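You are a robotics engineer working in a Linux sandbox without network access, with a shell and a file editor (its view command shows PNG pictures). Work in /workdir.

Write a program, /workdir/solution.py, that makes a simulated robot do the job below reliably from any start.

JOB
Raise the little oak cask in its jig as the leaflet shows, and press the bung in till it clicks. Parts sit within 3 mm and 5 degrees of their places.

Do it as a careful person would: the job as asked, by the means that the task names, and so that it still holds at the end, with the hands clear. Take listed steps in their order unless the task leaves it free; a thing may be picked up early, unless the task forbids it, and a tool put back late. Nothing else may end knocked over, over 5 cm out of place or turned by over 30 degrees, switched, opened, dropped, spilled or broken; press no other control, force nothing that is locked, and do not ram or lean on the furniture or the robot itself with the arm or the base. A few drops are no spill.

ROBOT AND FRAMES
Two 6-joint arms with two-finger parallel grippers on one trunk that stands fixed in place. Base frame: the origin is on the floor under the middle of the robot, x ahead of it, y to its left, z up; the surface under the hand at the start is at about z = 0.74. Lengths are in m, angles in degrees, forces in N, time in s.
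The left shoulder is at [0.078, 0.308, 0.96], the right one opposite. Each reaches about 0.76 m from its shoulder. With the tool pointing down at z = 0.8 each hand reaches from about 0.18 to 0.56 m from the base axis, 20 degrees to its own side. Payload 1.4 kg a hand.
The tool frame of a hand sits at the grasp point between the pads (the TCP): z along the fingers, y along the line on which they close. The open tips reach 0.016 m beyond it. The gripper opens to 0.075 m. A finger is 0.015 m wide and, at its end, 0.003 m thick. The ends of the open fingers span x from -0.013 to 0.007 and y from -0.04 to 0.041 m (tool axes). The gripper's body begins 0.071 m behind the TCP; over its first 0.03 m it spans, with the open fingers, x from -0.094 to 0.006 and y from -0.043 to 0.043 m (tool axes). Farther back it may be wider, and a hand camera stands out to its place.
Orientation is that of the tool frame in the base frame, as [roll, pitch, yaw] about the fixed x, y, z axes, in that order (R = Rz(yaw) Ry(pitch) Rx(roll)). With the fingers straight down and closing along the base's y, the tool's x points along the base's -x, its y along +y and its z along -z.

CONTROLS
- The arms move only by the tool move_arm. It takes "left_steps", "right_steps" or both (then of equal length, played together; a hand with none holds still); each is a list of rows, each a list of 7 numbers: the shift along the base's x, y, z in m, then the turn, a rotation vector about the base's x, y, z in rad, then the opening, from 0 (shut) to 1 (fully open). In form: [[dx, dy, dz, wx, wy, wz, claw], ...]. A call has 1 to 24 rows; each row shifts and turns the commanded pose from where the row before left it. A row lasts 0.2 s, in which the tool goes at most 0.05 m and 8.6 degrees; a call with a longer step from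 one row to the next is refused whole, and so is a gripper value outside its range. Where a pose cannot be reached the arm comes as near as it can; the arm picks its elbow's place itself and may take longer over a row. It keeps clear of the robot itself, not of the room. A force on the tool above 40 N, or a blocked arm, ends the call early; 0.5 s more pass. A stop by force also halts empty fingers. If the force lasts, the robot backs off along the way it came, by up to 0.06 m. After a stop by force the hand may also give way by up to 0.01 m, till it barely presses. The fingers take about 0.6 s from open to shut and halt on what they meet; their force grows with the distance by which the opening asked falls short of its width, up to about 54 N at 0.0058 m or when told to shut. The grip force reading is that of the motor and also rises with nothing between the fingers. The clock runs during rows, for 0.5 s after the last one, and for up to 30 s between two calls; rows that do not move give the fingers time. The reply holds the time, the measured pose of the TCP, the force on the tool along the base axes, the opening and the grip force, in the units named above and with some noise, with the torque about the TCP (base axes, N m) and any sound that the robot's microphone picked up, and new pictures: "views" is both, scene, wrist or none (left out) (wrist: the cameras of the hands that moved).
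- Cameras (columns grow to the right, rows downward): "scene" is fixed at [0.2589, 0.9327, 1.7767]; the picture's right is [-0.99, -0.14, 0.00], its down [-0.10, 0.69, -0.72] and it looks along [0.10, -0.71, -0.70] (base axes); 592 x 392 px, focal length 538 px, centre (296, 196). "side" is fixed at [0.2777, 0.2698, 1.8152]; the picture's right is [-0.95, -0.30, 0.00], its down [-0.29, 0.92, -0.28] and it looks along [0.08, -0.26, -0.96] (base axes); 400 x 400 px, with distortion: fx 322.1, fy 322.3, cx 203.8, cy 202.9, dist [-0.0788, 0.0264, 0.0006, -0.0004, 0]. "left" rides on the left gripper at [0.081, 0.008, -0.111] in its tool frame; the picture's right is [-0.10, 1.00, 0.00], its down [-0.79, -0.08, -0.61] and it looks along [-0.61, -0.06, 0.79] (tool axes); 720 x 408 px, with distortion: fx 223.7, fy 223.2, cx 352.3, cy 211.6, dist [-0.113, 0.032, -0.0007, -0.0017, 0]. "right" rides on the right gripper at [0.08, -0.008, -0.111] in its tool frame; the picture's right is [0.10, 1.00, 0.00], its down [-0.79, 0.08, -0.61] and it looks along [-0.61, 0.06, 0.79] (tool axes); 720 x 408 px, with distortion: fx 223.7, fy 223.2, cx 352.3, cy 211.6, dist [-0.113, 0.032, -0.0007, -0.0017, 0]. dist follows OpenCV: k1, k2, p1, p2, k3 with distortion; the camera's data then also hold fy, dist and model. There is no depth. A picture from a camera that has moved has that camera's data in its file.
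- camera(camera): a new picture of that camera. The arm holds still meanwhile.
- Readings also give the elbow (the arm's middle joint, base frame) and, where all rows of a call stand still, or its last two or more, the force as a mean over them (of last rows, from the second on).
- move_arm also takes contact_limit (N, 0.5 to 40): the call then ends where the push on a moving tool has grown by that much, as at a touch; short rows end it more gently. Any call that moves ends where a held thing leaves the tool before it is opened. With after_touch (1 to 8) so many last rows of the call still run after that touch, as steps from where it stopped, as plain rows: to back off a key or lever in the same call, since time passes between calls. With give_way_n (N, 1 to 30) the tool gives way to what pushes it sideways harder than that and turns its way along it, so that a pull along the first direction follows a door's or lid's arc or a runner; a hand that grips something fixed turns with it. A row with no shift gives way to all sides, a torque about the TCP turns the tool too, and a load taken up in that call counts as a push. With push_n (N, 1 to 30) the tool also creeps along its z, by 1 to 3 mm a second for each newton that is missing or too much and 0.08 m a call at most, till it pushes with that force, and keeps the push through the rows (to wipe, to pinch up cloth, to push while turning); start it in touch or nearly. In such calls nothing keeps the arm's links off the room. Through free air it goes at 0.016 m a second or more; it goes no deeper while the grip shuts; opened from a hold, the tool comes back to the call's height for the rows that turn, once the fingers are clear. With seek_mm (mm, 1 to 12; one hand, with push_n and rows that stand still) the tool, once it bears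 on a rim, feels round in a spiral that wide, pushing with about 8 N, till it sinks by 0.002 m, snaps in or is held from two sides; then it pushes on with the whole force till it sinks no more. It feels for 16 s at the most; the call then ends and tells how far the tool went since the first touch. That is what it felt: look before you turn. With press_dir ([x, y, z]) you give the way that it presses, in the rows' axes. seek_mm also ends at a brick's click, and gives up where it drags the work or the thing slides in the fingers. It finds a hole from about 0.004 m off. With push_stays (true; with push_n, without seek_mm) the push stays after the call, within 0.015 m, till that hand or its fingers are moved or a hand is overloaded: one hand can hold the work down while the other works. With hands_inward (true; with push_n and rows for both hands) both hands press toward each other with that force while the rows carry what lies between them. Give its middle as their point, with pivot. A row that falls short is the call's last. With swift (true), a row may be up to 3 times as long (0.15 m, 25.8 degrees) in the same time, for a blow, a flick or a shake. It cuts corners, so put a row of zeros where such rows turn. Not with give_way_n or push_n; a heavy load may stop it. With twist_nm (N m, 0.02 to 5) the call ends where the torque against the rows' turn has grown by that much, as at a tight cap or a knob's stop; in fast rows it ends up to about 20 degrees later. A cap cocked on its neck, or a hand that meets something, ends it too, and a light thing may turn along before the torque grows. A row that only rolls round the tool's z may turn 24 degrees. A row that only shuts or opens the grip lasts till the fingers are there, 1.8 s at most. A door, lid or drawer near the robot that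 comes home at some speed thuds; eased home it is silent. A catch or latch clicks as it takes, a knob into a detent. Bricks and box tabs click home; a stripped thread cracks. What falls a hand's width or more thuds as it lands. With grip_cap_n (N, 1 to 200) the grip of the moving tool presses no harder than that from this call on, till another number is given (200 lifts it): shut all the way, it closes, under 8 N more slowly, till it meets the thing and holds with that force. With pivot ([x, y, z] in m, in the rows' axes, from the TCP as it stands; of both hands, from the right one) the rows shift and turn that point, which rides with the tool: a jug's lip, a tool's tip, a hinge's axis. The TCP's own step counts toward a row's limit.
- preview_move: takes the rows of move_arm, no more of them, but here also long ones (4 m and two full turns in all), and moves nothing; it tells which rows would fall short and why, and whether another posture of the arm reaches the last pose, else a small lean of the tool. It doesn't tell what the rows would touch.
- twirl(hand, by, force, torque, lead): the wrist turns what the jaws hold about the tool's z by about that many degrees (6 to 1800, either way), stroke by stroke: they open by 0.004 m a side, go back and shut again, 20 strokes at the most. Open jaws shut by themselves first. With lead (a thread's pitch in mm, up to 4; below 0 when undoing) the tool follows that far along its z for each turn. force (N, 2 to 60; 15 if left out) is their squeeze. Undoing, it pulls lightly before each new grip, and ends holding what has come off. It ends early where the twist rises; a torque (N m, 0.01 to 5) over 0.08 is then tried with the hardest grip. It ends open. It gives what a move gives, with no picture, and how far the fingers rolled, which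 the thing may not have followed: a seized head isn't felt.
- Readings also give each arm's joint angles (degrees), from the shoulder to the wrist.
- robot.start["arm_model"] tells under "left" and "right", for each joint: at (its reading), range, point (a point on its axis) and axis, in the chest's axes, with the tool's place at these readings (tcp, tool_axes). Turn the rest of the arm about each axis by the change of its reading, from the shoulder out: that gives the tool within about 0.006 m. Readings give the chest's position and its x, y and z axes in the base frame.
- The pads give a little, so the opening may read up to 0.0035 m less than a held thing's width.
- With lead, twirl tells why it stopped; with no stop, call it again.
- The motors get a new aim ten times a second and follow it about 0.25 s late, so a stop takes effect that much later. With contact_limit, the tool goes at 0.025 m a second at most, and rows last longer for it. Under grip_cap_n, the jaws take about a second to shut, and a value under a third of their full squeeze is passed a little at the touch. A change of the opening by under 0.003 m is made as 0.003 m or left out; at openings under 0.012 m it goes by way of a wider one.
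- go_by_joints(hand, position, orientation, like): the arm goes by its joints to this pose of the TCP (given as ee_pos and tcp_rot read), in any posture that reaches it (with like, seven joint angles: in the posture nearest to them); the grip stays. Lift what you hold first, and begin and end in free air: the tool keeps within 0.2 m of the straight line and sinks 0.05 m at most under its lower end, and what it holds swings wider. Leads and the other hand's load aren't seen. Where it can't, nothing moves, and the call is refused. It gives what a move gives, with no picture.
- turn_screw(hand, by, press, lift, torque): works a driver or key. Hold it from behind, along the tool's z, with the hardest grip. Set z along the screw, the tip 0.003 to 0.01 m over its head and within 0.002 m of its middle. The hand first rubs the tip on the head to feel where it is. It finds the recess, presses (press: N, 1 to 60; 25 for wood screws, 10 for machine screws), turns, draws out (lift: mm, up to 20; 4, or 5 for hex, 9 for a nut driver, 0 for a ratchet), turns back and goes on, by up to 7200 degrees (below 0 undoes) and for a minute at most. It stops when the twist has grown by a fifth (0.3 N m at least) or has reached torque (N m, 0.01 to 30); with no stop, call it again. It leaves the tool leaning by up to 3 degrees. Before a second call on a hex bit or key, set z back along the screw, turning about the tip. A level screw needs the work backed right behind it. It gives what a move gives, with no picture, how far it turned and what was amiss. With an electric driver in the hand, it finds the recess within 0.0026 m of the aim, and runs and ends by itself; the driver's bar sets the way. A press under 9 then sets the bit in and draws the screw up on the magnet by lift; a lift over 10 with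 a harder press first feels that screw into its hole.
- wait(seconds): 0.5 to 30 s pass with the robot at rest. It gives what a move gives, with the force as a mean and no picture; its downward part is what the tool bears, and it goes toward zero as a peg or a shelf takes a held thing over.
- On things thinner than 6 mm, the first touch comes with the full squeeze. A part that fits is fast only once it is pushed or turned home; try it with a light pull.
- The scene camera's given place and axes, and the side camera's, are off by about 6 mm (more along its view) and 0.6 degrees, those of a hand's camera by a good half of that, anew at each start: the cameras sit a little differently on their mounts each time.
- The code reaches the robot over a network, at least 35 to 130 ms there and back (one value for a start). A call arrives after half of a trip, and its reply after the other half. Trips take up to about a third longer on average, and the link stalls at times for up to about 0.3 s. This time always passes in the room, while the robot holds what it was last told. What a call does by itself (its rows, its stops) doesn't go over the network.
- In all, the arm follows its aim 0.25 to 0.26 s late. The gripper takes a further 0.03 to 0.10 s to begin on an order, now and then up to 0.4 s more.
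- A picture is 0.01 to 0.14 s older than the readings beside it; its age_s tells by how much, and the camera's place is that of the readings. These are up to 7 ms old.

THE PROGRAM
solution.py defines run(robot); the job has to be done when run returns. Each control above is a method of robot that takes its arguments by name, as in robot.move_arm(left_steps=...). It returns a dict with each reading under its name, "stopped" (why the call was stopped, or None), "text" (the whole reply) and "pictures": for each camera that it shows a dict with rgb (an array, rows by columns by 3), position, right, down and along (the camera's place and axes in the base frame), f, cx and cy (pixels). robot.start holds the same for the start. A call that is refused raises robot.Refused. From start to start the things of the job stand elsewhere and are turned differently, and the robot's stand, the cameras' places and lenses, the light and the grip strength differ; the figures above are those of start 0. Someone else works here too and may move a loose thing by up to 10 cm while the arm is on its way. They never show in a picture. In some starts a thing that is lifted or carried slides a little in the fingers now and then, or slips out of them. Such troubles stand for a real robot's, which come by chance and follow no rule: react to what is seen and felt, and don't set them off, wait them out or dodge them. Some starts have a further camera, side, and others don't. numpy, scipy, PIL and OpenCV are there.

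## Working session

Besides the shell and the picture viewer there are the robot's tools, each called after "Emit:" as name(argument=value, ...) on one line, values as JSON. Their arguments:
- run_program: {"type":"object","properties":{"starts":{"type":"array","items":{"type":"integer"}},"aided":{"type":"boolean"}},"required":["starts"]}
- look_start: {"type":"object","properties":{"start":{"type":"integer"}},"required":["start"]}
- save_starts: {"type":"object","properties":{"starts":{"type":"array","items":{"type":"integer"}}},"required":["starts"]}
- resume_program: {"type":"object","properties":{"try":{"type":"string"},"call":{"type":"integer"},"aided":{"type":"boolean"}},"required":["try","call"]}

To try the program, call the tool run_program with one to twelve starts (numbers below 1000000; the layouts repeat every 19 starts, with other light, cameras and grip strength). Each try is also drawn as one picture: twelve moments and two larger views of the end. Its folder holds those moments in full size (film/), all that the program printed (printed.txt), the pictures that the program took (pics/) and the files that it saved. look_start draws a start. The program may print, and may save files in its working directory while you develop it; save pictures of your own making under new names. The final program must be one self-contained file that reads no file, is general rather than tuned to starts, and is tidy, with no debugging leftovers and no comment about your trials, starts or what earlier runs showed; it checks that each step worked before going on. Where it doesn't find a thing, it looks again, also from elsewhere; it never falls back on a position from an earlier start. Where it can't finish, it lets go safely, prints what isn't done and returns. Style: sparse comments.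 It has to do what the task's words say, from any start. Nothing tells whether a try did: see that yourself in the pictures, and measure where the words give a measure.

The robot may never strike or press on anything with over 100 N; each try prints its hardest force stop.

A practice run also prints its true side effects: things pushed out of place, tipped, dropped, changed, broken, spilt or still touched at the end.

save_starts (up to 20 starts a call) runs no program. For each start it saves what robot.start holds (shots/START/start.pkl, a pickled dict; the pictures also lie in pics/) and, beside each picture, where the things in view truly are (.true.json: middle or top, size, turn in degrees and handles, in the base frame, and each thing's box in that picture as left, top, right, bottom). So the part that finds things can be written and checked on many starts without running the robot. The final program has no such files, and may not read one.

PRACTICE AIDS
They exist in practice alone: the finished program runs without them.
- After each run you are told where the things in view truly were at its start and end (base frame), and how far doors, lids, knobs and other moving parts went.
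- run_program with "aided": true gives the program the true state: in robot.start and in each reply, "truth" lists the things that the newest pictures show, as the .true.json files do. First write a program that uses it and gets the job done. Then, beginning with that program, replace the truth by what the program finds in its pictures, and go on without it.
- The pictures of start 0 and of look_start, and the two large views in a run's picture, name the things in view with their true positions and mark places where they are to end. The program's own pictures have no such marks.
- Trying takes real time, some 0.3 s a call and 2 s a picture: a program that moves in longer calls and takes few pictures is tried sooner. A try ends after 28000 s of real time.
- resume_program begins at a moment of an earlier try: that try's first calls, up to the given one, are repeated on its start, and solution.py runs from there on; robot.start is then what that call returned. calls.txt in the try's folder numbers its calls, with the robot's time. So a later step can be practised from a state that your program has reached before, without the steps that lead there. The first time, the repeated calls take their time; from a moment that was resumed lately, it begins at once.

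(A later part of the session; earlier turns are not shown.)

```bash
cd /workdir && cat src/l_job.py
```

```text
AROUND = range(0, 360, 10)
ORDER = [20, 60, 340, 300, 260, 100, 220, 140, 180]
# Height of each part's seat above the jig's floor, in mm.
SEATS = {'foot hoop': 0, 'bottom': -4, 'waist hoop': 36, 'chest hoop': 90, 'top hoop': 124, 'head': 132}
# Radius and height of the rim on which a part may be pressed, and how far above its seat it may hang.
RIMS = {'foot hoop': (53, 16, 12), 'bottom': (0, 34, 6), 'waist hoop': (58, 14, 10), 'chest hoop': (58, 14, 50),
        'top hoop': (53.5, 16, 16), 'head': (16, 29, 8), 'bung': (0, 28, 6)}
STAIRS = {'foot hoop': [(48, [2, 2, 5], 1), (17, [1, 1, 3], 2)], 'bottom': [(14, [1.5, 1.5, 3], 1)],
          'waist hoop': [(15, [1, 1, 3], 2)]}
FLAT_PLAY, STAVE_PLAY = spread([0.9, 0.9, 0.1], [0.1, 0.1, 1.5]), spread([1, 1, 0.1], [1, 1, 2])


def pinch(radius, height, depth, leeway=2):
    options = box((90, -90), range(10, 51, 5))
    return Hold([grasp((radius * MM, 0, height * MM), side, lean, depth * MM) for side, lean in options],
                0.1 * ((options[:, 1] - 25) / 20) ** 2, 20, 1.2, 54, leeway)


def across(top, depth, opening, width, force, leans, sides=(90, -90), best=25, spare=20):
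    options = box(sides, leans)
    return Hold([grasp(np.array(top) * MM, side, lean, depth * MM) for side, lean in options],
                0.1 * ((options[:, 1] - best) / spare) ** 2, opening, width, force)


STAVE = across((-0.6, 0, 140), 13, 28, 8.7, 35, range(20, 55, 3))
PARTS = {
    'foot hoop': ('small hoop', pinch(53, 16, 11)),
    'bottom': ('bottom', across((0, 0, 34), 11, 75, 63, 30, range(10, 51, 5), (0, 180))),
    'waist hoop': ('large hoop', pinch(58, 14, 9.5)),
    'chest hoop': ('large hoop', pinch(58, 14, 6, 1)),
    'top hoop': ('small hoop', pinch(53, 16, 6, 1)),
    'head': ('head', across((0, 0, 29), 11, 60, 39.3, 30, range(15, 46, 5))),
    'bung': ('bung', across((0, 0, 28), 12, 44, 26.4, 15, range(32, 39, 2), best=33, spare=1.5)),
}
EASY_HOLDS = {'bung': across((0, 0, 28), 10, 36, 26.4, 15, range(5, 51, 5))}


def about(point_mm, R):
    return pose(np.array(point_mm) * MM, R) @ pose(-np.array(point_mm) * MM)


def rack_ways():
    """A stave jams if its top is pulled aside before it has risen; the pads alone may be askew."""
    tilts = {(-1.5, -1, 0): 0, (-1.2, 1, 6): 0.2}
    options = list(product(tilts, (0, 3, 6, 9)))
    return Ways([[pose((0, 0, h * MM), turn('y', tilt)) @ about((0, 0, 134), turn('y', askew))
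                  for h, tilt in zip((0, 22, 55), row)] for row, askew in options],
                [tilts[row] + (askew / 7) ** 2 for row, askew in options])


def in_ring(out, along, up, roll=0, tilt=0):
    """A stave's pose against its slot, in mm and degrees."""
    swing = pose((-RING, 0, 0), turn('z', np.degrees(along * MM / RING)))
    return swing @ pose((RING + out * MM, 0, up * MM), turn('xy', (-roll, tilt)))


def neighbours(azimuth):
    """Whether the slots on either side are filled before this one."""
    return [(azimuth + step) % 360 in ORDER[:ORDER.index(azimuth)] for step in (-40, 40)]


def slot_ways(azimuth):
    """Ways into a slot of the ring, keeping away from the neighbours that stand by then."""
    right, left = neighbours(azimuth)
    if right and left:
        return Ways([[in_ring(out, 0, up, 0, tilt) for out, up, tilt in
                      ((0, 5, 0.3), (1, 24, 1.3), (3, 58, 4), (13, 84, high_tilt))] for high_tilt in (6, 10)], [0, 0.03])
    away = right - left
    sides = sorted({0, away}) if away else [-1, 0, 1]
    rolls = sorted({(s * a + 0.4 * away, s * b) for s in sides for a, b in ((0, 0), (0, 7), (2, 10), (4, 14), (6, 16))})
    poses, drawback = [], []
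    for (roll, high_roll), (tilt, high_tilt) in product(rolls, [(0, 0), (0, 6), (-1.5, -4)] + [(-3, -9)] * (not away)):
        roll -= away * 0.36 * tilt
        poses.append([in_ring(0, 0, 5, roll, tilt), in_ring(-1, 3 * away, 24, roll + 0.15 * (high_roll - roll), tilt),
                      in_ring(-2, 9 * away, 62, high_roll, high_tilt)])
        drawback.append((roll / 6) ** 2 + (tilt / 4) ** 2 + (abs(high_roll) + abs(high_tilt)) / 150)
    return Ways(poses, drawback)


class Cooper(Handler):
    def __init__(self, robot):
        super().__init__(robot)
        self.fitted = {}

    @property
    def ring(self):
        return {azimuth: self.fitted[azimuth] for azimuth in ORDER if azimuth in self.fitted}

    @property
    def jig(self):
        return self.all('jig')[0]

    def spare(self, kind):
        return [thing for thing in self.all(kind) if not thing.carrier]

    def seat(self, name):
        """Where a part belongs; a stave's name is its bearing in the ring."""
        if name in ORDER:
            return self.jig.T @ pose(polar(RING, name), turn('z', name))
        if name == 'bung':
            return self.fitted['head'].T @ pose((0, 0, 0.015))
        # The bottom is laid turned a little against the way in which the staves' feet drag it round.
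        return self.jig.T @ pose((0, 0, SEATS[name] * MM), turn('z', -1.5 * (name == 'bottom')))

    def fetch(self, things, hold, ways_out, seat, ways_in, bias=lambda thing: 0):
        """Chooses a thing, a hand and a grip that suit both the taking and the placing, and takes the thing up."""
        plans = []
        for hand in self.left, self.right:
            if hand.held:
                self.park(hand.mate)
                return hand
        for hand in self.left, self.right:
            placing = self.effort(hand, seat, ways_in, hold.grips, hold.opening, self.obstacles())[0] + hold.drawback
            grips = hold.grips[np.isfinite(placing)]
            for thing in things if len(grips) else []:
                taking, ways = self.effort(hand, footing(thing), ways_out, grips, hold.opening, self.obstacles(thing))
                cost = taking + placing[np.isfinite(placing)] + bias(thing)
                plans.append((cost.min(), hand, thing, ways_out.poses[ways[cost.argmin()]], grips[cost.argmin()]))
        cost, hand, thing, way, grip = min(plans, key=lambda plan: plan[0], default=[np.inf] * 5)
        if cost == np.inf:
            raise Awkward('no way to take a part to its place')
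        note('plan', cost, hand.name, thing.kind, thing.T[:2, 3] * 1000, 'lean', np.degrees(np.arccos(-grip[2, 2])), offset(np.eye(4), way[0])[3:])
        self.park(hand.mate)
        self.take(hand, thing, way, grip, hold)
        return hand

    def bring(self, hand, seat, ways):
        """Carries the held thing to the mouth of the best way into its seat, and returns that way."""
        thing, hold, way = hand.held, hand.hold, None
        for _ in range(3):
            cost, best = self.effort(hand, seat(), ways, inv(thing.local)[None], hold.opening, self.obstacles())
            if way is not None and cost > 0.7 * self.effort(
                    hand, seat(), Ways([way]), inv(thing.local)[None], hold.opening, self.obstacles())[0] - 0.3:
                break
            way = ways.poses[best[0]]
            note('way', cost, *[offset(np.eye(4), T)[3:] for T in way], hand.solve(seat() @ way @ inv(thing.local))[:, 2])
            self.travel(hand, seat() @ way[-1] @ inv(thing.local))
            self.check(hand)
        return way

    def set_down(self, hand, ways):
        """Sets the held thing down by the best of some ways, which are given in the room's frame."""
        thing, way = hand.held, self.bring(hand, lambda: np.eye(4), ways)
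        self.lower(hand, lambda T: T, [(T, 2, 2) for T in way[::-1]])
        self.release(hand, spread(2, 2))
        hand.rise(0.04)
        thing.put(raised(way[0], -0.002), spread([3, 3, 1], [1, 1, 4]))
        self.watch(hand, thing)

    def shift(self, thing, hold, yaws):
        """Moves a thing to a free place on the table, where it is easier to take."""
        spots = box([0.39, 0.43], np.arange(-0.42, 0.33, 0.06), [TABLE_Z])
        room = cdist(spots[:, :2], self.obstacles(thing)[:, :2]).min(1) - norm(thing.mesh.dots[:, :2], axis=1).max()
        spots = spots[room > min(0.03, room.max() - 0.005)]
        spots = spots[np.argsort(norm(spots - thing.T[:3, 3], axis=1))[:5]]
        ways = Ways([pose(spot) @ way for spot in spots for way in level_ways(yaws, 2, 20, 45).poses])
        self.set_down(self.fetch([thing], hold, level_ways(yaws, 0, 18, 45), np.eye(4), ways), ways)

    def carry(self, name, lowest, highest):
        """Takes a round part and holds it above its seat. Returns the hand and the turn that the part is to have."""
        (kind, hold), yaws = PARTS[name], (0, 180) if name == 'bottom' else AROUND
        ways = level_ways(yaws, lowest, (lowest + highest) / 2, highest)
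        if not (self.spare(kind) or self.left.held or self.right.held):
            self.survey([kind])
        try:
            hand = self.fetch(self.spare(kind), hold, level_ways(yaws, 0, 18, 45), self.seat(name), ways,
                              lambda thing: name in ('foot hoop', 'waist hoop') and thing.T[1, 3] < 0)
        except Awkward:
            self.shift(self.spare(kind)[0], EASY_HOLDS.get(kind, hold), yaws)
            raise Setback('it had to be moved first')
        return hand, pose(R=self.bring(hand, lambda: self.seat(name), ways)[0, :3, :3])

    def let_go(self, hand, name, seat, play, rise, things=()):
        """Lets the held part fall into its seat and looks at it there."""
        thing = self.fitted[name] = hand.held
        self.release(hand, play)
        thing.seat(seat, play, self.jig)
        hand.rise(rise)
        self.watch(hand, thing, *things)
        note('let go', thing.kind, thing.seen, thing.shown, offset(seat, thing.T))

    def lay(self, name):
        """Lays a hoop or the bottom in the jig."""
        stairs = STAIRS[name] + [(3, [0.6, 0.6, 2.5], 2)]
        hand, yaw = self.carry(name, 2, stairs[0][0] + 20)
        self.lower(hand, lambda up: self.seat(name) @ raised(yaw, up * MM), stairs)
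        self.let_go(hand, name, self.seat(name) @ yaw, FLAT_PLAY, 0.035 + stairs[0][0] * MM / 2)

    def sits(self, name):
        thing, seat = self.fitted[name], self.seat(name)
        miss = offset(seat, thing.T)
        return thing.seen > 0.45 and norm(miss[:2]) < 3 and abs(miss[2]) < 1.6 and slant(seat, thing.T) < 2

    def prospects(self, azimuth):
        """For each spare stave, how hard the later slots are to fill with the others."""
        staves, later = self.spare('stave'), ORDER[ORDER.index(azimuth) + 1:]
        cost, points = np.full((len(later), len(staves)), 3.0), crust([self.jig])
        for hand in self.left, self.right:
            taking = np.array([self.effort(hand, footing(t), rack_ways(), STAVE.grips, 0.02, points)[0] for t in staves])
            for row, slot in zip(cost, later):
                placing = self.effort(hand, self.seat(slot), slot_ways(slot), STAVE.grips, 0.02, points)[0]
                row[:] = np.minimum(row, (taking + placing).min(1))
        others = (np.delete(cost, k, 1) for k in range(len(staves)))
        return {t: rest[linear_sum_assignment(rest)].sum() for t, rest in zip(staves, others)}

    def stand(self, azimuth):
        """Takes a stave from a rack and stands it in the groove between the foot hoop and the bottom."""
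        def seat():
            return self.seat(azimuth)

        def groove():
            hoop, bottom = (offset(seat(), t.T)[0] + RING / MM for t in floor)
            along = -0.3 - wrap(azimuth) / 200
            if len(beside) == 2:
                along = np.clip(np.mean([offset(self.seat(a), self.ring[a].T @ pose((0, 0, 0.05)))[1] for a in beside]), -2, 2)
            return seat() @ in_ring(min((hoop + bottom) / 2 + 0.2, hoop + 0.5), along, 0)

        floor = [self.fitted[name] for name in ('foot hoop', 'bottom')]
        beside = [a for a in self.ring if abs(wrap(a - azimuth)) == 40]
        near = floor + [self.fitted[name] for name in ['waist hoop'] + beside]
        ways, away = slot_ways(azimuth), -np.diff(np.array(neighbours(azimuth), int))[0]
        for neighbour in beside:
            self.plumb(neighbour)
        prospects = {} if self.left.held or self.right.held else self.prospects(azimuth)
        hand = self.fetch(self.spare('stave'), STAVE, rack_ways(), seat(), ways, prospects.get)
        thing = hand.held
        way = self.bring(hand, seat, ways)
        for T in way[:1:-1] if len(beside) == 2 else []:
            self.lower(hand, lambda _: groove() @ T, [(0, [2, 1.2, 4], 2)], near)
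        self.convey(hand, groove() @ way[1])
        spin = wrap(2 * bearing(inv(self.jig.T) @ floor[1].T)) / 2
        sidestep = away * np.clip(0.8 + 0.5 * away * spin, 0.4, 2.5)
        for stair in (21, [0.7, 1, 2.5], 3), (13, [1, 1.3, 2.5], 1), (6, [1.2, 1, 3], 1):
            self.lower(hand, lambda up: groove() @ in_ring(0, sidestep * (up > 10), up - 5) @ way[0], [stair], near)
            if any(self.slumps(a) for a in beside):
                raise Setback('a neighbour has been pushed in')
        note('floor', offset(seat(), groove())[:2], *[offset(self.jig.T, t.T)[:3] for t in floor], sidestep)
        miss = offset(seat(), thing.T)
        if miss[2] > 13 or norm(miss[:2]) > 5:
            raise Setback('the stave does not go into the groove')
        self.let_go(hand, azimuth, groove(), STAVE_PLAY, 0.022, near)

    def slumps(self, azimuth):
        return self.ring[azimuth].seen > 0.5 and offset(self.seat(azimuth), self.ring[azimuth].T)[4] < -4

    def plumb(self, azimuth, least_seen=0):
        """Makes sure that a stave stands. One that leans into the cask is drawn back, one that hangs high pressed down."""
        stave = self.ring[azimuth]
        for tries in range(4):
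            if not tries and stave.seen >= least_seen and not self.slumps(azimuth) and abs(offset(self.seat(azimuth), stave.T)[2]) < 2.5:
                return
            self.examine(stave, azimuth)
            miss = offset(self.seat(azimuth), stave.T)
            if stave.seen < 0.4:
                break
            if self.slumps(azimuth):
                hand = self.touch(lambda: apply(stave.T, (-0.018, 0, 0.126)), range(-90, 91, 15), [stave])
                free = clearance(finger_solids(0), hand.T, apply(stave.T, stave.mesh.dots))[0]
                hand.through(pose(polar(free - 0.13 * np.radians(miss[4]) + 0.002, azimuth)) @ hand.T, step=0.004)
            elif miss[2] > 2.5:
                hand = self.touch(lambda: apply(stave.T, (0, 0, STAVE_HEIGHT)), range(-90, 91, 15), [stave])
                hand.through(raised(hand.T, -0.012 - miss[2] * MM))
            else:
                stave.seat(stave.T, STAVE_PLAY, self.jig)
                return
            hand.rise(0.04)
        raise Failed('a stave does not stand in its place')

    def girth(self, height, radius):
        """Points on the outside of the staves at that height, in the jig's frame."""
        arc = np.array([polar(radius, a) + (0, 0, height) for a in (-13, 13)]) * MM - (RING, 0, 0)
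        return np.vstack([apply(inv(self.jig.T) @ self.ring[a].T, arc) for a in sorted(self.ring)]) * (1, 1, 0)

    def crown(self, height=140, radius=51):
        """Level pose on the staves' tops, in the middle of the smallest circle round them at that height, and its radius."""
        middles = box(np.arange(-4, 4.1, 0.1), np.arange(-4, 4.1, 0.1), [0]) * MM
        radii = cdist(middles, self.girth(height, radius)) / MM
        best = np.exp((radii - radius) / 0.7).sum(1).argmin()
        return self.jig.T @ pose(middles[best] + (0, 0, STAVE_HEIGHT)), radii[best].max()

    def leans(self, tag):
        note('leans', tag, norm(self.girth(140, 51), axis=1).reshape(-1, 2).mean(1) / MM - 51, offset(self.jig.T, self.crown()[0])[:2],
             self.crown()[1], self.crown(124, 53.4)[1], np.array([self.ring[a].seen for a in sorted(self.ring)]))

    def hoop(self, name):
        """Slips a hoop over the staves' tops, its far side first, and lets it fall onto its ledge."""
        def goal(stair):
            out, up, tilt = stair
            return self.crown()[0] @ yaw @ pose((out * MM, 0, up * MM)) @ about((55, 0, 0), turn('y', -tilt))

        staves = list(self.ring.values())
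        hand, yaw = self.carry(name, 137 - SEATS[name], 165 - SEATS[name])
        for _ in range(2):
            self.watch(hand, *staves)
        self.leans('before')
        if name == 'chest hoop':
            self.lower(hand, goal, [((0, 5, 0), [1, 1, 2.5], 2), ((0, -5, 0), [1, 1, 1.5], 2)], staves)
            self.leans('around')
            for _ in range(5):
                if self.crown(124, 53.4)[1] < 55.8:
                    break
                points = self.girth(140, 51).reshape(-1, 2, 3).mean(1)
                worst = points[norm(points, axis=1).argmax()]
                aside = self.jig.T @ pose(-worst / norm(worst) * 0.0055 + (0, 0, STAVE_HEIGHT - 0.005)) @ yaw
                self.lower(hand, lambda _: aside, [(0, [1, 1, 1.5], 1)], staves)
                self.leans('pushed')
            self.lower(hand, goal, [((0.8, -6, 0), [0.8, 0.8, 1.5], 2)], staves)
        else:
            self.lower(hand, goal, [((-1.5, 9, 3), [0.8, 0.7, 2], 2), ((-1.5, 2.5, 3), [0.8, 0.6, 1.3], 2),
                                    ((1.5, 2, 3), [0.8, 0.6, 1.3], 2), ((0.8, -4, 1.5), [0.8, 0.8, 1.5], 2),
                                    ((0.3, -7, 0.5), [1, 1, 1.5], 1)], staves)
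        self.leans('last')
        self.let_go(hand, name, self.seat(name) @ yaw, FLAT_PLAY, 0.03, staves)

    def examine(self, thing, name):
        """Looks at a part from farther off, and finds out how it lies if it is not in its seat."""
        seat = self.seat(name)
        hand = min(self.left, self.right, key=lambda h: norm((h.T - seat)[:3, 3]) + bool(h.held))
        if norm((hand.mate.T - seat)[:2, 3]) < 0.2:
            self.park(hand.mate)
        at = seat[:3, 3] + (0, 0, 0.09 if name in ORDER else 0.02)
        self.view(hand, at, 0.17, 90 * (seat[1, 3] - hand.chain.point[0, 1]), 45)
        picture = self.watch(hand, thing, *self.ring.values())
        if thing.seen < 0.65 and name in RIMS:
            room = RIMS[name][2] / 2
            thing.put(seat @ pose((0, 0, room * MM), thing.local[:3, :3]), spread([1.5, 1.5, 0.7 * room], [4, 4, 0]), self.jig)
            self.update(hand, picture, [thing], rough=True)
        note('examined', name, thing.seen, thing.shown, offset(seat, thing.T)[:3], slant(seat, thing.T))

    def bed(self, name):
        """Makes sure that a part sits. One that hangs askew is pressed at its highest point, stroking outwards."""
        def spot():
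            return thing.T[:3, 3] + thing.T[:3, 2] * height * MM + out * radius * MM

        thing, (radius, height, _) = self.fitted[name], RIMS[name]
        if thing.seen > 0.75 and self.sits(name):
            return
        for _ in range(4):
            self.examine(thing, name)
            if self.sits(name):
                thing.seat(thing.T, FLAT_PLAY, self.jig)
                return
            out = np.array([0, 0, 1]) - thing.T[:3, 2] * thing.T[2, 2]
            out /= norm(out)
            side = np.degrees(np.arctan2(out[1], out[0]))
            hand = self.touch(spot, side + np.array([-120, -90, -60, 60, 90, 120]), [thing])
            hand.through(raised(hand.T, -0.01), pose(polar(0.004 * ('hoop' in name), side)) @ raised(hand.T, -0.018))
            hand.rise(0.045)
        raise Failed(f'the {name} does not sit in its place')

    def close(self, name):
        """Lays the head in the cask's mouth."""
        hand, yaw = self.carry(name, 2, 32)
        self.lower(hand, lambda up: self.crown()[0] @ raised(yaw, (up - 8) * MM),
                   [(13, [1, 1, 2.5], 2), (4, [1, 1, 2], 1)], [*self.ring.values(), self.fitted['top hoop']])
        self.let_go(hand, name, self.crown()[0] @ raised(yaw, -0.008), FLAT_PLAY, 0.03)

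    def press(self, hand, posture, forces):
        """Presses the held bung down harder and harder till it clicks, and eases off again."""
        with suppress(Halted):
            for force in forces:
                if not hand.clicked():
                    hand.bear(posture, apply(hand.held.T, (0, 0, 0.022)), force)
                    note('press', force, hand.reply[hand.name + '_ft_force'], hand.T[:3, 3] * 1000, hand.motor, hand.heard)
        with suppress(Halted):
            hand.bear(posture, apply(hand.held.T, (0, 0, 0.022)), 0)

    def stop(self, name):
        """Feels the bung into its hole and presses it home, holding it upright all the while."""
        def above(up):
            return self.seat(name) @ yaw @ pose((across_mm * MM, along_mm * MM, up * MM))

        def height():
            if hand.clicked():
                return 0
            self.watch(hand, head)
            self.make_sure(hand)
            note('bung', offset(above(0), bung.T), bung.seen, head.seen, offset(self.seat('head'), head.T)[:3])
            return offset(above(0), bung.T)[2]

        head = self.fitted['head']
        hand, yaw = self.carry(name, 6, 32)
        bung, hand.heard = hand.held, ''
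        for across_mm, along_mm in (0, 0), (0, 1.8), (0, -1.8), (1.8, 0), (-1.8, 0), (0, 3.5), (0, -3.5):
            self.lower(hand, above, [(22, [2, 2, 3], 1), (16, [1, 1, 2], 2)], [head])
            posture = hand.motor
            self.press(hand, posture, (2, 4, 6, 8))
            for grip in (35, 45, 54) if height() < 10 else ():
                with suppress(Halted):
                    hand.fingers(0, grip_cap_n=grip)
                self.press(hand, posture, range(6, 27, 2))
                up = height()
                if up < 1:
                    self.let_go(hand, name, self.seat(name) @ yaw, FLAT_PLAY, 0.03, [head])
                    return
                hand.through(above(up) @ inv(bung.local))
                posture = hand.motor
            hand.fingers(0, grip_cap_n=hand.hold.force)
            hand.through(above(22) @ inv(bung.local))
        raise Setback('the bung does not go in')

    def landed(self, thing, name):
        """Whether a part that has slipped out above its seat has fallen into it."""
        seat = self.seat(name)
        if norm((thing.T - seat)[:2, 3]) > 0.025:
            return False
        if name not in ORDER:
            seat = seat @ pose((0, 0, 0.006 * (name == 'bung')), turn('z', bearing(inv(seat) @ thing.T)))
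        thing.seat(seat, STAVE_PLAY if name in ORDER else FLAT_PLAY, self.jig)
        self.examine(thing, name)
        if thing.seen > 0.5 and name == 'bung':
            thing.put(thing.T, spread(1, 3), follows=thing.motion())
        elif thing.seen > 0.5:
            self.fitted[name] = thing
        return thing.seen > 0.5

    def recover(self, name):
        """After a setback, lifts what a hand still holds, and finds again what it has lost."""
        for hand in self.left, self.right:
            thing = hand.held
            if thing and self.holds(hand):
                hand.rise(0.03)
            elif thing:
                self.release(hand, spread(5, 5))
                note('dropped', thing.kind, thing.T[:3, 3] * 1000, thing.home[:3, 3] * 1000)
                hand.rise(0.04)
                if not self.landed(thing, name):
                    thing.put(thing.home, spread([3, 3, 0.2], [2, 3, 4]))
                    self.seek(hand, thing)

    def attempt(self, step, name):
        for tries in range(10):
            try:
                if tries:
                    self.recover(name)
                if name not in self.fitted or step == self.confirm:
                    step(name)
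                return
            except (Halted, Setback) as trouble:
                note('setback', str(trouble))
        raise Failed('too many setbacks')

    def confirm(self, name):
        if name in ORDER:
            self.plumb(name, 0.6)
        else:
            self.bed(name)

    def fit(self, step, name):
        self.attempt(step, name)
        self.attempt(self.confirm, name)

    def withdraw(self):
        """Puts back whatever is still held, and takes the hands clear."""
        for hand in self.left, self.right:
            with suppress(Failed, Halted, Setback):
                if hand.held and self.grips(hand):
                    self.set_down(hand, Ways([[raised(hand.held.home, up * MM) for up in (2, 25, 55)]]))
            if hand.held:
                self.release(hand, spread(5, 5))
            with suppress(Halted):
                if hand.T[2, 3] < 0.96:
                    hand.rise(0.03)
            with suppress(Halted):
                self.park(hand)

    def steps(self):
        yield self.survey, ([kind for kind in KIT if kind != 'bung'], True)
        for name in STAIRS:
            yield self.fit, (self.lay, name)
        for azimuth in ORDER:
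            yield self.fit, (self.stand, azimuth)
        for step, name in (self.hoop, 'chest hoop'), (self.hoop, 'top hoop'), (self.close, 'head'), (self.stop, 'bung'):
            yield self.fit, (step, name)
```

```bash
cd /workdir && cat src/i_bench.py src/j_move.py src/k_grip.py
```

```text
KIT = {'jig': 1, 'rack': 2, 'head': 1, 'bottom': 1, 'small hoop': 2, 'large hoop': 2, 'bung': 1}
LOOSE = ('head', 'bottom', 'small hoop', 'large hoop', 'bung')
YAWS = {'jig': range(-40, 50, 20), 'rack': (-3, 0, 3)}


def rib_turn(picture, camera, T):
    """The turn that lines the bottom up with the way its rib and grain run in the picture."""
    span = np.arange(-27, 28) * MM
    X = box(span, span, [0.026]).reshape(len(span), len(span), 3)
    gx, gy = np.gradient(sample(picture.tone, picture.lens.pixels(apply(inv(camera) @ T, X)))[..., 0])
    return np.angle(((gx + 1j * gy) ** 2)[norm(X[..., :2], axis=2) < 0.027].sum(), deg=True) / 2


def in_sight(picture, camera, thing):
    """Whether the thing lies in the picture and shows a fair part of its outline."""
    inside = picture.lens.inside(picture.lens.pixels(apply(inv(camera) @ thing.T, thing.mesh.dots)), 2)
    alone = Scene(picture.lens, camera, [(thing.mesh, thing.T)]).outline(0)
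    return inside.mean() > 0.8 and thing.shown > max(0.4 * len(alone['X']), 10)


def gone(picture, camera, thing):
    """Whether a thing is not there though the camera looks well down on its place."""
    sight = (camera - thing.T)[:3, 3]
    return thing.seen < 0.3 and sight[2] > 0.7 * norm(sight) and in_sight(picture, camera, thing)


class Failed(Exception):
    """The job cannot go on."""


class Awkward(Failed):
    """No grip suits both the place where a part lies and the one where it is to go."""


class Setback(Exception):
    """A step has not worked out, but may be tried again."""


class Bench:
    """Both hands and all things on the table, as far as they are known."""

    def __init__(self, robot):
        self.est, self.things = Filter(), []
        self.left, self.right = Hand(robot, 'left', self.est), Hand(robot, 'right', self.est)
        self.left.mate, self.right.mate = self.right, self.left

    def all(self, kind):
        return [thing for thing in self.things if thing.kind == kind]

    def hiding(self, hand, things=()):
        return [Fingers(hand), Fingers(hand.mate)] + [t for t in self.things if t not in things]

    def look(self, hand, rough=False):
        """Takes a picture and brings everything in it up to date."""
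        picture = hand.photo()
        self.update(hand, picture, self.things, rough)
        return picture

    def watch(self, hand, *things):
        """Looks, allowing that these things, and what the hand holds, may have moved."""
        things = [t for t in (hand.held,) + things if t]
        for thing in things:
            thing.stir()
        picture = self.look(hand)
        for thing in things:
            if thing.seen < 0.65 and thing.shown > 15:
                self.regain(hand, picture, thing, spread([3, 0.7, 3], [2, 4, 2]) if thing.held else spread(2, 3))
        return picture

    def regain(self, hand, picture, thing, sigma):
        """Takes it that a thing has moved by about that much, if this explains the picture better."""
        saved = self.est.x.copy(), self.est.P.copy(), thing.seen, thing.shown
        thing.shake(sigma)
        self.update(hand, picture, [thing], rough=True)
        if thing.seen < max(saved[2] + 0.1, 0.45) or thing.shown < 0.6 * saved[3]:
            self.est.x, self.est.P, thing.seen, thing.shown = saved
        else:
            note('regained', thing.kind, saved[2], thing.seen, (self.est.x - saved[0])[thing.at] / spread(1, 1))

    def update(self, hand, picture, things, rough=False):
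        align(self.est, hand, picture, things, self.hiding(hand, things), rough)

    def vacant(self, mesh, T):
        """Whether a thing could lie there, given the others on the table."""
        own = ConvexHull(apply(T, mesh.dots)[:, :2])
        for other in self.things:
            if not other.held:
                inside = (apply(other.T, other.mesh.dots)[:, :2] @ own.equations[:, :2].T + own.equations[:, 2]).max(1)
                if inside.min() < -0.012 or norm((other.T - T)[:2, 3]) < 0.04:
                    return False
        return True

    def find(self, hand, picture, kind, around, tiles):
        """Looks for a thing of that kind on the table near a place."""
        camera, mesh = hand.camera(), STOCKED if kind == 'rack' else MESH[kind]
        height = TABLE_Z + JIG_HEIGHT * (kind == 'jig')
        offsets = box(*[(np.arange(n) - (n - 1) / 2) * 0.11 for n in tiles], [0])
        found = [hunt(picture, camera, mesh, pose(np.r_[around, height] + offset, turn('z', yaw)), 0.055)
                 for offset in offsets for yaw in YAWS.get(kind, [0])]
        found = [T for merit, T in sorted(found, key=lambda f: -f[0]) if merit > 0.33 and self.vacant(mesh, T)]
        for T in found[:3]:
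            yaws = range(-8, 9, 2) if kind in YAWS else [rib_turn(picture, camera, T) if kind == 'bottom' else 0]
            T = max((hunt(picture, camera, mesh, T @ pose(R=turn('z', yaw)), 0.004, 0.001, 200) for yaw in yaws),
                    key=lambda f: f[0])[1]
            options = [('long rack', PITCH / 2), ('long rack', -PITCH / 2), ('short rack', 0)]
            for name, shift in options if kind == 'rack' else [(kind, 0)]:
                saved = self.est.x.copy(), self.est.P.copy()
                new = self.suppose(name, T @ pose((0, shift, 0)))
                self.update(hand, picture, new + self.things)
                in_view = all(in_sight(picture, hand.camera(), t) for t in new)
                if in_view and min(t.seen for t in new) > (0.45 if kind == 'rack' else 0.6):
                    self.things += new
                    return True
                self.est.x, self.est.P = saved
                if not in_view:
                    break
        return False

    def suppose(self, kind, T):
        things = [Thing(self.est, kind, T, spread([40, 40, 0], [0, 0, 5]))]
        for slot in SLOTS.get(kind, []):
            things.append(Thing(self.est, 'stave', T @ slot, np.zeros(6)))
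            things[-1].put(T @ slot, spread([1, 1, 0.2], [0.3, 0.6, 2]), follows=things[0].motion())
        return things

    def missing(self, kinds=KIT):
        return [kind for kind in kinds if sum(kind in t.kind for t in self.things) < KIT[kind]]

    def scan(self, hand, picture, y):
        """Adds the parts of the kit that a picture shows."""
        align(self.est, hand, picture, [Fingers(hand)], rough=True)
        if self.things:
            self.update(hand, picture, self.things, rough=True)
            self.things = [t for t in self.things if t.kind not in LOOSE or t.carrier or not gone(picture, hand.camera(), t)]
        for kind in self.missing():
            while kind in self.missing() and self.find(hand, picture, kind, (0.47, y), (4, 3)):
                pass
            if not self.things:
                return
ROOM = 0.018


def grasp(top, yaw, lean, depth):
    """Tool pose with the pads centred on the point top and reaching that far below it."""
    outline = finger_outline(0)
    corners = np.r_[outline[2::-1, 0], outline[:3, 1]] @ downward(0, lean).T
    edge = np.vstack([np.linspace(a, b, 30) for a, b in zip(corners, corners[1:])])
    level = edge[:, 2].min() + depth
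    touching = edge[edge[:, 2] <= level, 0]
    return pose(top, turn('z', yaw)) @ pose((-(touching.min() + touching.max()) / 2, 0, -level), downward(0, lean))


class Mover(Bench):
    """Plans and makes the moves through free air."""

    def obstacles(self, but=None):
        return crust([t for t in self.things if t is not but and not t.held])

    def strain(self, hand, tools, width, points, tight=0.005):
        """How awkward each tool pose is: near the end of the arm's reach or near things. Infinite if it cannot be."""
        shape, tools = tools.shape[:-2], tools.reshape(-1, 4, 4)
        q = hand.solve(tools)
        slack = np.nan_to_num([(hand.chain.margin(q) - 2) / 10, (q[:, 2] - 26) / 28, (78 - abs(q[:, 4] - 90)) / 25,
                               q[:, 0] * 0 + 1, q[:, 0] * 0 + 1], nan=-1)
        ok = slack.min(0) > 0
        if ok.any():
            slack[3, ok] = clearance(finger_solids(width), tools[ok], points, tight) / tight
            slack[4, ok] = (clearance(hand.body, tools[ok], points, 0.02) - 0.004) / 0.014
        cost = (np.maximum(1 - slack, 0) ** 2).sum(0) + 0.05 * ((q[:, 4] - 90) ** 2 + 0.3 * q[:, 5] ** 2) / 50 ** 2
        return np.where(slack.min(0) > 0, cost, np.inf).reshape(shape)

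    def route(self, hand, goal):
        """Postures to pass through so that the hand and its load keep clear of everything."""
        solids = hand.body + finger_solids(max(hand.width, hand.opening))
        if hand.held:
            solids.append(Solid(apply(hand.held.local, hand.held.mesh.dots)))
        points, other = self.obstacles(), hand.mate
        bones, ends, rng = skeleton(other.chain, other.q), np.array([hand.q, goal]), np.random.default_rng(0)

        def room(path):
            apart = cdist(skeleton(hand.chain, path).reshape(-1, 3), bones).reshape(len(path), -1).min(1)
            return np.minimum(clearance(solids, hand.tool(path), points, ROOM + 0.002, TABLE_Z + 0.022), apart - 0.11)

        def free(a, b, wanted):
            path = between(a, b, 1.5)
            need = (at_ends - 0.002 + 0.0007 * np.abs(path[:, None] - ends).max(2)).min(1)
            return (room(path) > np.minimum(need, wanted)).all()

        def exits(q, wanted):
            moves = rng.uniform(-1, 1, (300, 6)) * [0.09, 0.08, 0.08, 0.25, 0.25, 0.25] + [-0.06, 0, 0.07, 0, 0, 0]
            tools = nudge(hand.tool(q), moves * rng.uniform(0.15, 1.5, (300, 1)))
            near = hand.solve(tools)
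            near = np.r_[[q], near[(hand.chain.margin(near) > 3) & (near[:, 2] > 26) & (tools[:, 0, 3] > 0.24)][:90]]
            return near[room(near) > wanted][:30]

        at_ends = room(ends)
        for wanted in ROOM, 0.7 * ROOM, 0.45 * ROOM:
            if free(*ends, wanted):
                return ends
            nodes = np.vstack([ends] + [exits(q, wanted) for q in ends])
            length, tried = cdist(*[nodes * [2, 2, 1.5, 1, 1, 0.5]] * 2) + 8, np.eye(len(nodes), dtype=bool)
            for _ in range(400):
                way, before = [1], dijkstra(length, indices=0, return_predecessors=True)[1]
                while way[0] > 0:
                    way.insert(0, before[way[0]])
                if way[0] < 0:
                    break
                for a, b in zip(way, way[1:]):
                    if not (tried[a, b] or free(nodes[a], nodes[b], wanted)):
                        length[a, b] = length[b, a] = np.inf
                        break
                    tried[a, b] = True
                else:
                    return nodes[way]
        raise Halted('no clear way')

    def travel(self, hand, T, **options):
        goal = hand.solve(T)
        if hand.chain.margin(goal) < 1:
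            raise Halted('a pose was out of reach')
        way, path = self.route(hand, goal), []
        for a, b in zip(way, way[1:]):
            if np.abs(b - a).max() > 0:
                length = norm(np.diff(hand.tool(between(a, b, 3))[:, :3, 3], axis=0), axis=1).sum()
                path += list(a + (b - a) * eased(int(max(length / 0.028, np.abs(b - a).max() / 5.5)) + 3)[:, None])
        if path:
            hand.follow(path, **options)

    def park(self, hand):
        shoulder = hand.chain.point[0]
        T = pose(shoulder + (0.25, 0.4 * shoulder[1], 0.1), downward(60 * shoulder[1], 12))
        if norm(gap(hand.tool(), T)[:3]) > 0.05:
            self.travel(hand, T, rest=0)

    def view(self, hand, at, distance, heading=0, elevation=60):
        """Goes to where the hand's camera has a clear sight of a point, from about that direction."""
        options = box(range(-90, 91, 10), range(35, 86, 5), (12, 20, 28), np.array([0.85, 1, 1.15]) * distance)
        tools = np.array([pose(at - d * downward(h, 90 - e)[:, 2], downward(h, 90 - e - up)) for h, e, up, d in options])
        tools = tools @ pose(-hand.mount[:3, 3])
        wanted = (((options - (heading, elevation, 20, distance)) / (60, 25, 25, 0.4 * distance)) ** 2).sum(1)
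        cost = wanted + self.strain(hand, tools, OPEN, self.obstacles(), 0.025)
        self.travel(hand, tools[cost.argmin()])

    def inspect(self, hand, x, y, distance, turn_by, elevation):
        self.view(hand, np.array([x, y, TABLE_Z]), distance, turn_by + 90 * (y - hand.chain.point[0, 1]), elevation)
        self.scan(hand, hand.photo(), y)

    def survey(self, kinds, thorough=False):
        """Looks the table over till these kinds are all found, from other sides where the first looks do not do."""
        for hand in self.left, self.right:
            self.park(hand)
        for turn_by, elevation, x in (0, 62, 0.45), (20, 72, 0.5), (-20, 60, 0.4), (0, 80, 0.58):
            for hand, places in (self.right, (-0.06, -0.26, -0.44)), (self.left, (0.02, 0.18, 0.33)):
                for y in places:
                    if thorough or self.missing(kinds):
                        self.inspect(hand, x, y, 0.42, turn_by, elevation)
                self.park(hand)
            thorough = False
        if self.missing(kinds):
            raise Failed('could not find: ' + ', '.join(self.missing(kinds)))

    def seek(self, hand, thing):
        """Finds a thing again that is no longer where it was."""
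        if thing.kind == 'stave':
            self.view(hand, thing.T[:3, 3] + (0, 0, 0.06), 0.3, 0, 50)
            self.watch(hand, thing)
            if thing.seen < 0.6:
                raise Failed('a stave has got away')
            return
        self.things.remove(thing)
        for turn_by, elevation in (0, 68), (25, 60), (-25, 75):
            if self.missing([thing.kind]):
                self.inspect(hand, *thing.T[:2, 3], 0.36, turn_by, elevation)
        if self.missing([thing.kind]):
            self.survey([thing.kind])
class Ways:
    """Ways out of a seat: for each, a few poses of the thing from seated to free, and its drawback."""

    def __init__(self, poses, drawback=0):
        self.poses, self.drawback = np.array(poses), np.zeros(len(poses)) + drawback


def level_ways(yaws, *heights):
    return Ways([[pose((0, 0, h * MM), turn('z', yaw)) for h in heights] for yaw in yaws])


def within(T, shift_mm, turn_deg):
    """Weights that make a miss of the given size along the axes of T count as one."""
    return both(T[:3, :3].T) / spread(shift_mm, turn_deg)[:, None]


def offset(seat, T):
    """Shift in mm and turn in degrees of a pose against its seat, along the seat's axes."""
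    return gap(np.eye(4), inv(seat) @ T) / spread(1, 1)


def slant(seat, T):
    return np.degrees(np.arccos(min(seat[:3, 2] @ T[:3, 2], 1)))


def footing(thing):
    """The pose that a thing has in the fingers; they draw a stave upright that leans in its rack."""
    T = thing.T
    lean = offset(pose(R=turn('z', bearing(T))), T)[4]
    return T @ pose(R=turn('y', -lean)) if thing.kind == 'stave' and 2 < abs(lean) < 15 else T


class Hold:
    """How a kind of thing is held: the possible tool poses on it, the opening to come with, and the squeeze."""

    def __init__(self, grips, drawback, opening, width, force, leeway=2):
        self.grips, self.drawback = np.array(grips), np.array(drawback)
        self.opening, self.width, self.force, self.leeway = opening * MM, width * MM, force, leeway


class Handler(Mover):
    """Takes things up, sets them down and presses on them."""

    def effort(self, hand, seat, ways, grips, opening, points):
        """For each grip, the strain of the best of the ways, and which way that is."""
        cost = self.strain(hand, (seat @ ways.poses)[:, :, None] @ grips, opening, points).max(1)
        cost += ways.drawback[:, None]
        return cost.min(0), cost.argmin(0)

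    def settle(self, hand, goal, tolerance, things, rounds=3):
        """Looks and trims till the held thing, or else the tool, is at goal()."""
        for turns in range(rounds + 1):
            self.watch(hand, *things)
            if turns == rounds or not hand.trim(goal(), tolerance, hand.held.local if hand.held else np.eye(4)):
                return

    def convey(self, hand, T):
        """Moves the held thing straight to a pose."""
        hand.through(T @ inv(hand.held.local))
        if norm(gap(hand.held.T, T)[:3]) > 0.013:
            raise Setback('something is in the way')

    def lower(self, hand, goal, stairs, things=()):
        """Brings the held thing down to goal(stair) stair by stair, setting it right on each."""
        thing = hand.held
        for stair, tolerance, rounds in stairs:
            if norm(gap(thing.T, goal(stair))[:3]) > 0.014:
                self.convey(hand, goal(stair))
            self.settle(hand, lambda: goal(stair), within(goal(stair), tolerance, [1.3, 1.3, 2]), things, rounds)
            note('stair', stair, offset(goal(stair), thing.T), thing.seen)
            self.make_sure(hand)

    def take(self, hand, thing, way, grip, hold):
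        """Grips a thing and lifts it along a way."""
        hand.opening = min(hold.opening + 2 * norm(((footing(thing) - thing.T) @ grip)[:3, 3]), OPEN)
        self.travel(hand, footing(thing) @ way[2] @ grip)
        self.watch(hand, thing)
        for T, tolerance, rounds in (way[1], [4, 4, 6], 1), (way[0], [1.8, 1.8, hold.leeway], 3):
            if thing.seen < 0.4:
                hand.through(footing(thing) @ way[2] @ grip)
                self.seek(hand, thing)
                raise Setback('it has been moved')
            hand.through(footing(thing) @ T @ grip)
            self.settle(hand, lambda: footing(thing) @ T @ grip, within(thing.T, tolerance, 2.5), [thing], rounds)
        home = thing.home = footing(thing)
        miss = offset(hand.T, home @ way[0] @ grip) * [1, 0, 1, 0, 1, 0]
        if norm(miss[:3]) > 2 + hold.leeway:
            hand.through(home @ way[2] @ grip)
            raise Setback('the fingers do not get to their place')
        hand.relax()
        hand.held, hand.hold, hand.lost = thing, hold, False
        hand.fingers(0, grip_cap_n=hold.force)
        hand.fingers(0)
        note('grip', thing.kind, miss, hand.width)
        thing.put(hand.T @ twist(miss * spread(1, 1)) @ inv(grip), np.zeros(6), hand)
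        thing.shake(spread([1.5, 0.7, 1], [1.5, 1.5, 2]))
        if not self.grips(hand):
            raise Setback('the fingers have missed it')
        for _ in range(3):
            hand.through(home @ way[1] @ inv(thing.local))
            self.check(hand)
            firm = offset(thing.T, hand.T)[2] - grip[2, 3] / MM < 1.5 + hold.leeway
            if firm and offset(home @ way[1], thing.T)[2] > -12:
                hand.through(home @ way[2] @ inv(thing.local))
                return
            note('jam', firm, offset(home @ way[1], thing.T))
            hand.through(home @ way[0] @ inv(thing.local))
            if not firm:
                break
        self.release(hand, spread(2, 2))
        hand.through(home @ way[2] @ grip)
        raise Setback('it is jammed, or barely in the fingers')

    def check(self, hand):
        thing = hand.held
        thing.shake(spread(0.5, 1))
        self.watch(hand)
        note('held', thing.kind, thing.seen, thing.shown, hand.width, gap(np.eye(4), inv(thing.local)) / spread(1, 1))
        self.make_sure(hand)

    def grips(self, hand):
        return not hand.lost and abs(hand.width - hand.hold.width) < 0.0035

    def holds(self, hand):
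        return self.grips(hand) and hand.held.seen > 0.35

    def make_sure(self, hand):
        if not self.holds(hand):
            raise Setback('it is not in the fingers as it should be')

    def release(self, hand, sigma):
        thing = hand.held
        for _ in range(3):
            with suppress(Halted):
                hand.relax()
                hand.fingers(hand.hold.opening)
                break
        hand.held = None
        thing.put(thing.T, sigma, follows=thing.motion())

    def touch(self, spot, yaws, things):
        """Sets the shut fingertips just above a spot, given by spot(), and returns the hand."""
        tips = np.array([grasp(np.zeros(3), yaw, lean, 0) for yaw, lean in box(yaws, range(15, 66, 5))])
        ways, hands = level_ways([0], 5, 30), [h for h in (self.left, self.right) if not h.held]
        cost = np.array([self.effort(h, pose(spot()), ways, tips, 0, self.obstacles())[0] for h in hands])
        if cost.min() == np.inf:
            raise Failed('a part that has to be pressed is out of reach')
        hand, tip = hands[cost.min(1).argmin()], tips[cost.min(0).argmin()]
        note('touch', hand.name, cost.min(), np.degrees(np.arccos(-tip[2, 2])))
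        self.park(hand.mate)
        hand.fingers(0, grip_cap_n=54)
        self.travel(hand, raised(pose(spot()), 0.025) @ tip)
        self.watch(hand, *things)
        hand.through(raised(pose(spot()), 0.006) @ tip)
        self.settle(hand, lambda: raised(pose(spot()), 0.003) @ tip, within(np.eye(4), [1, 1, 2.5], 4), things, 2)
        return hand
```

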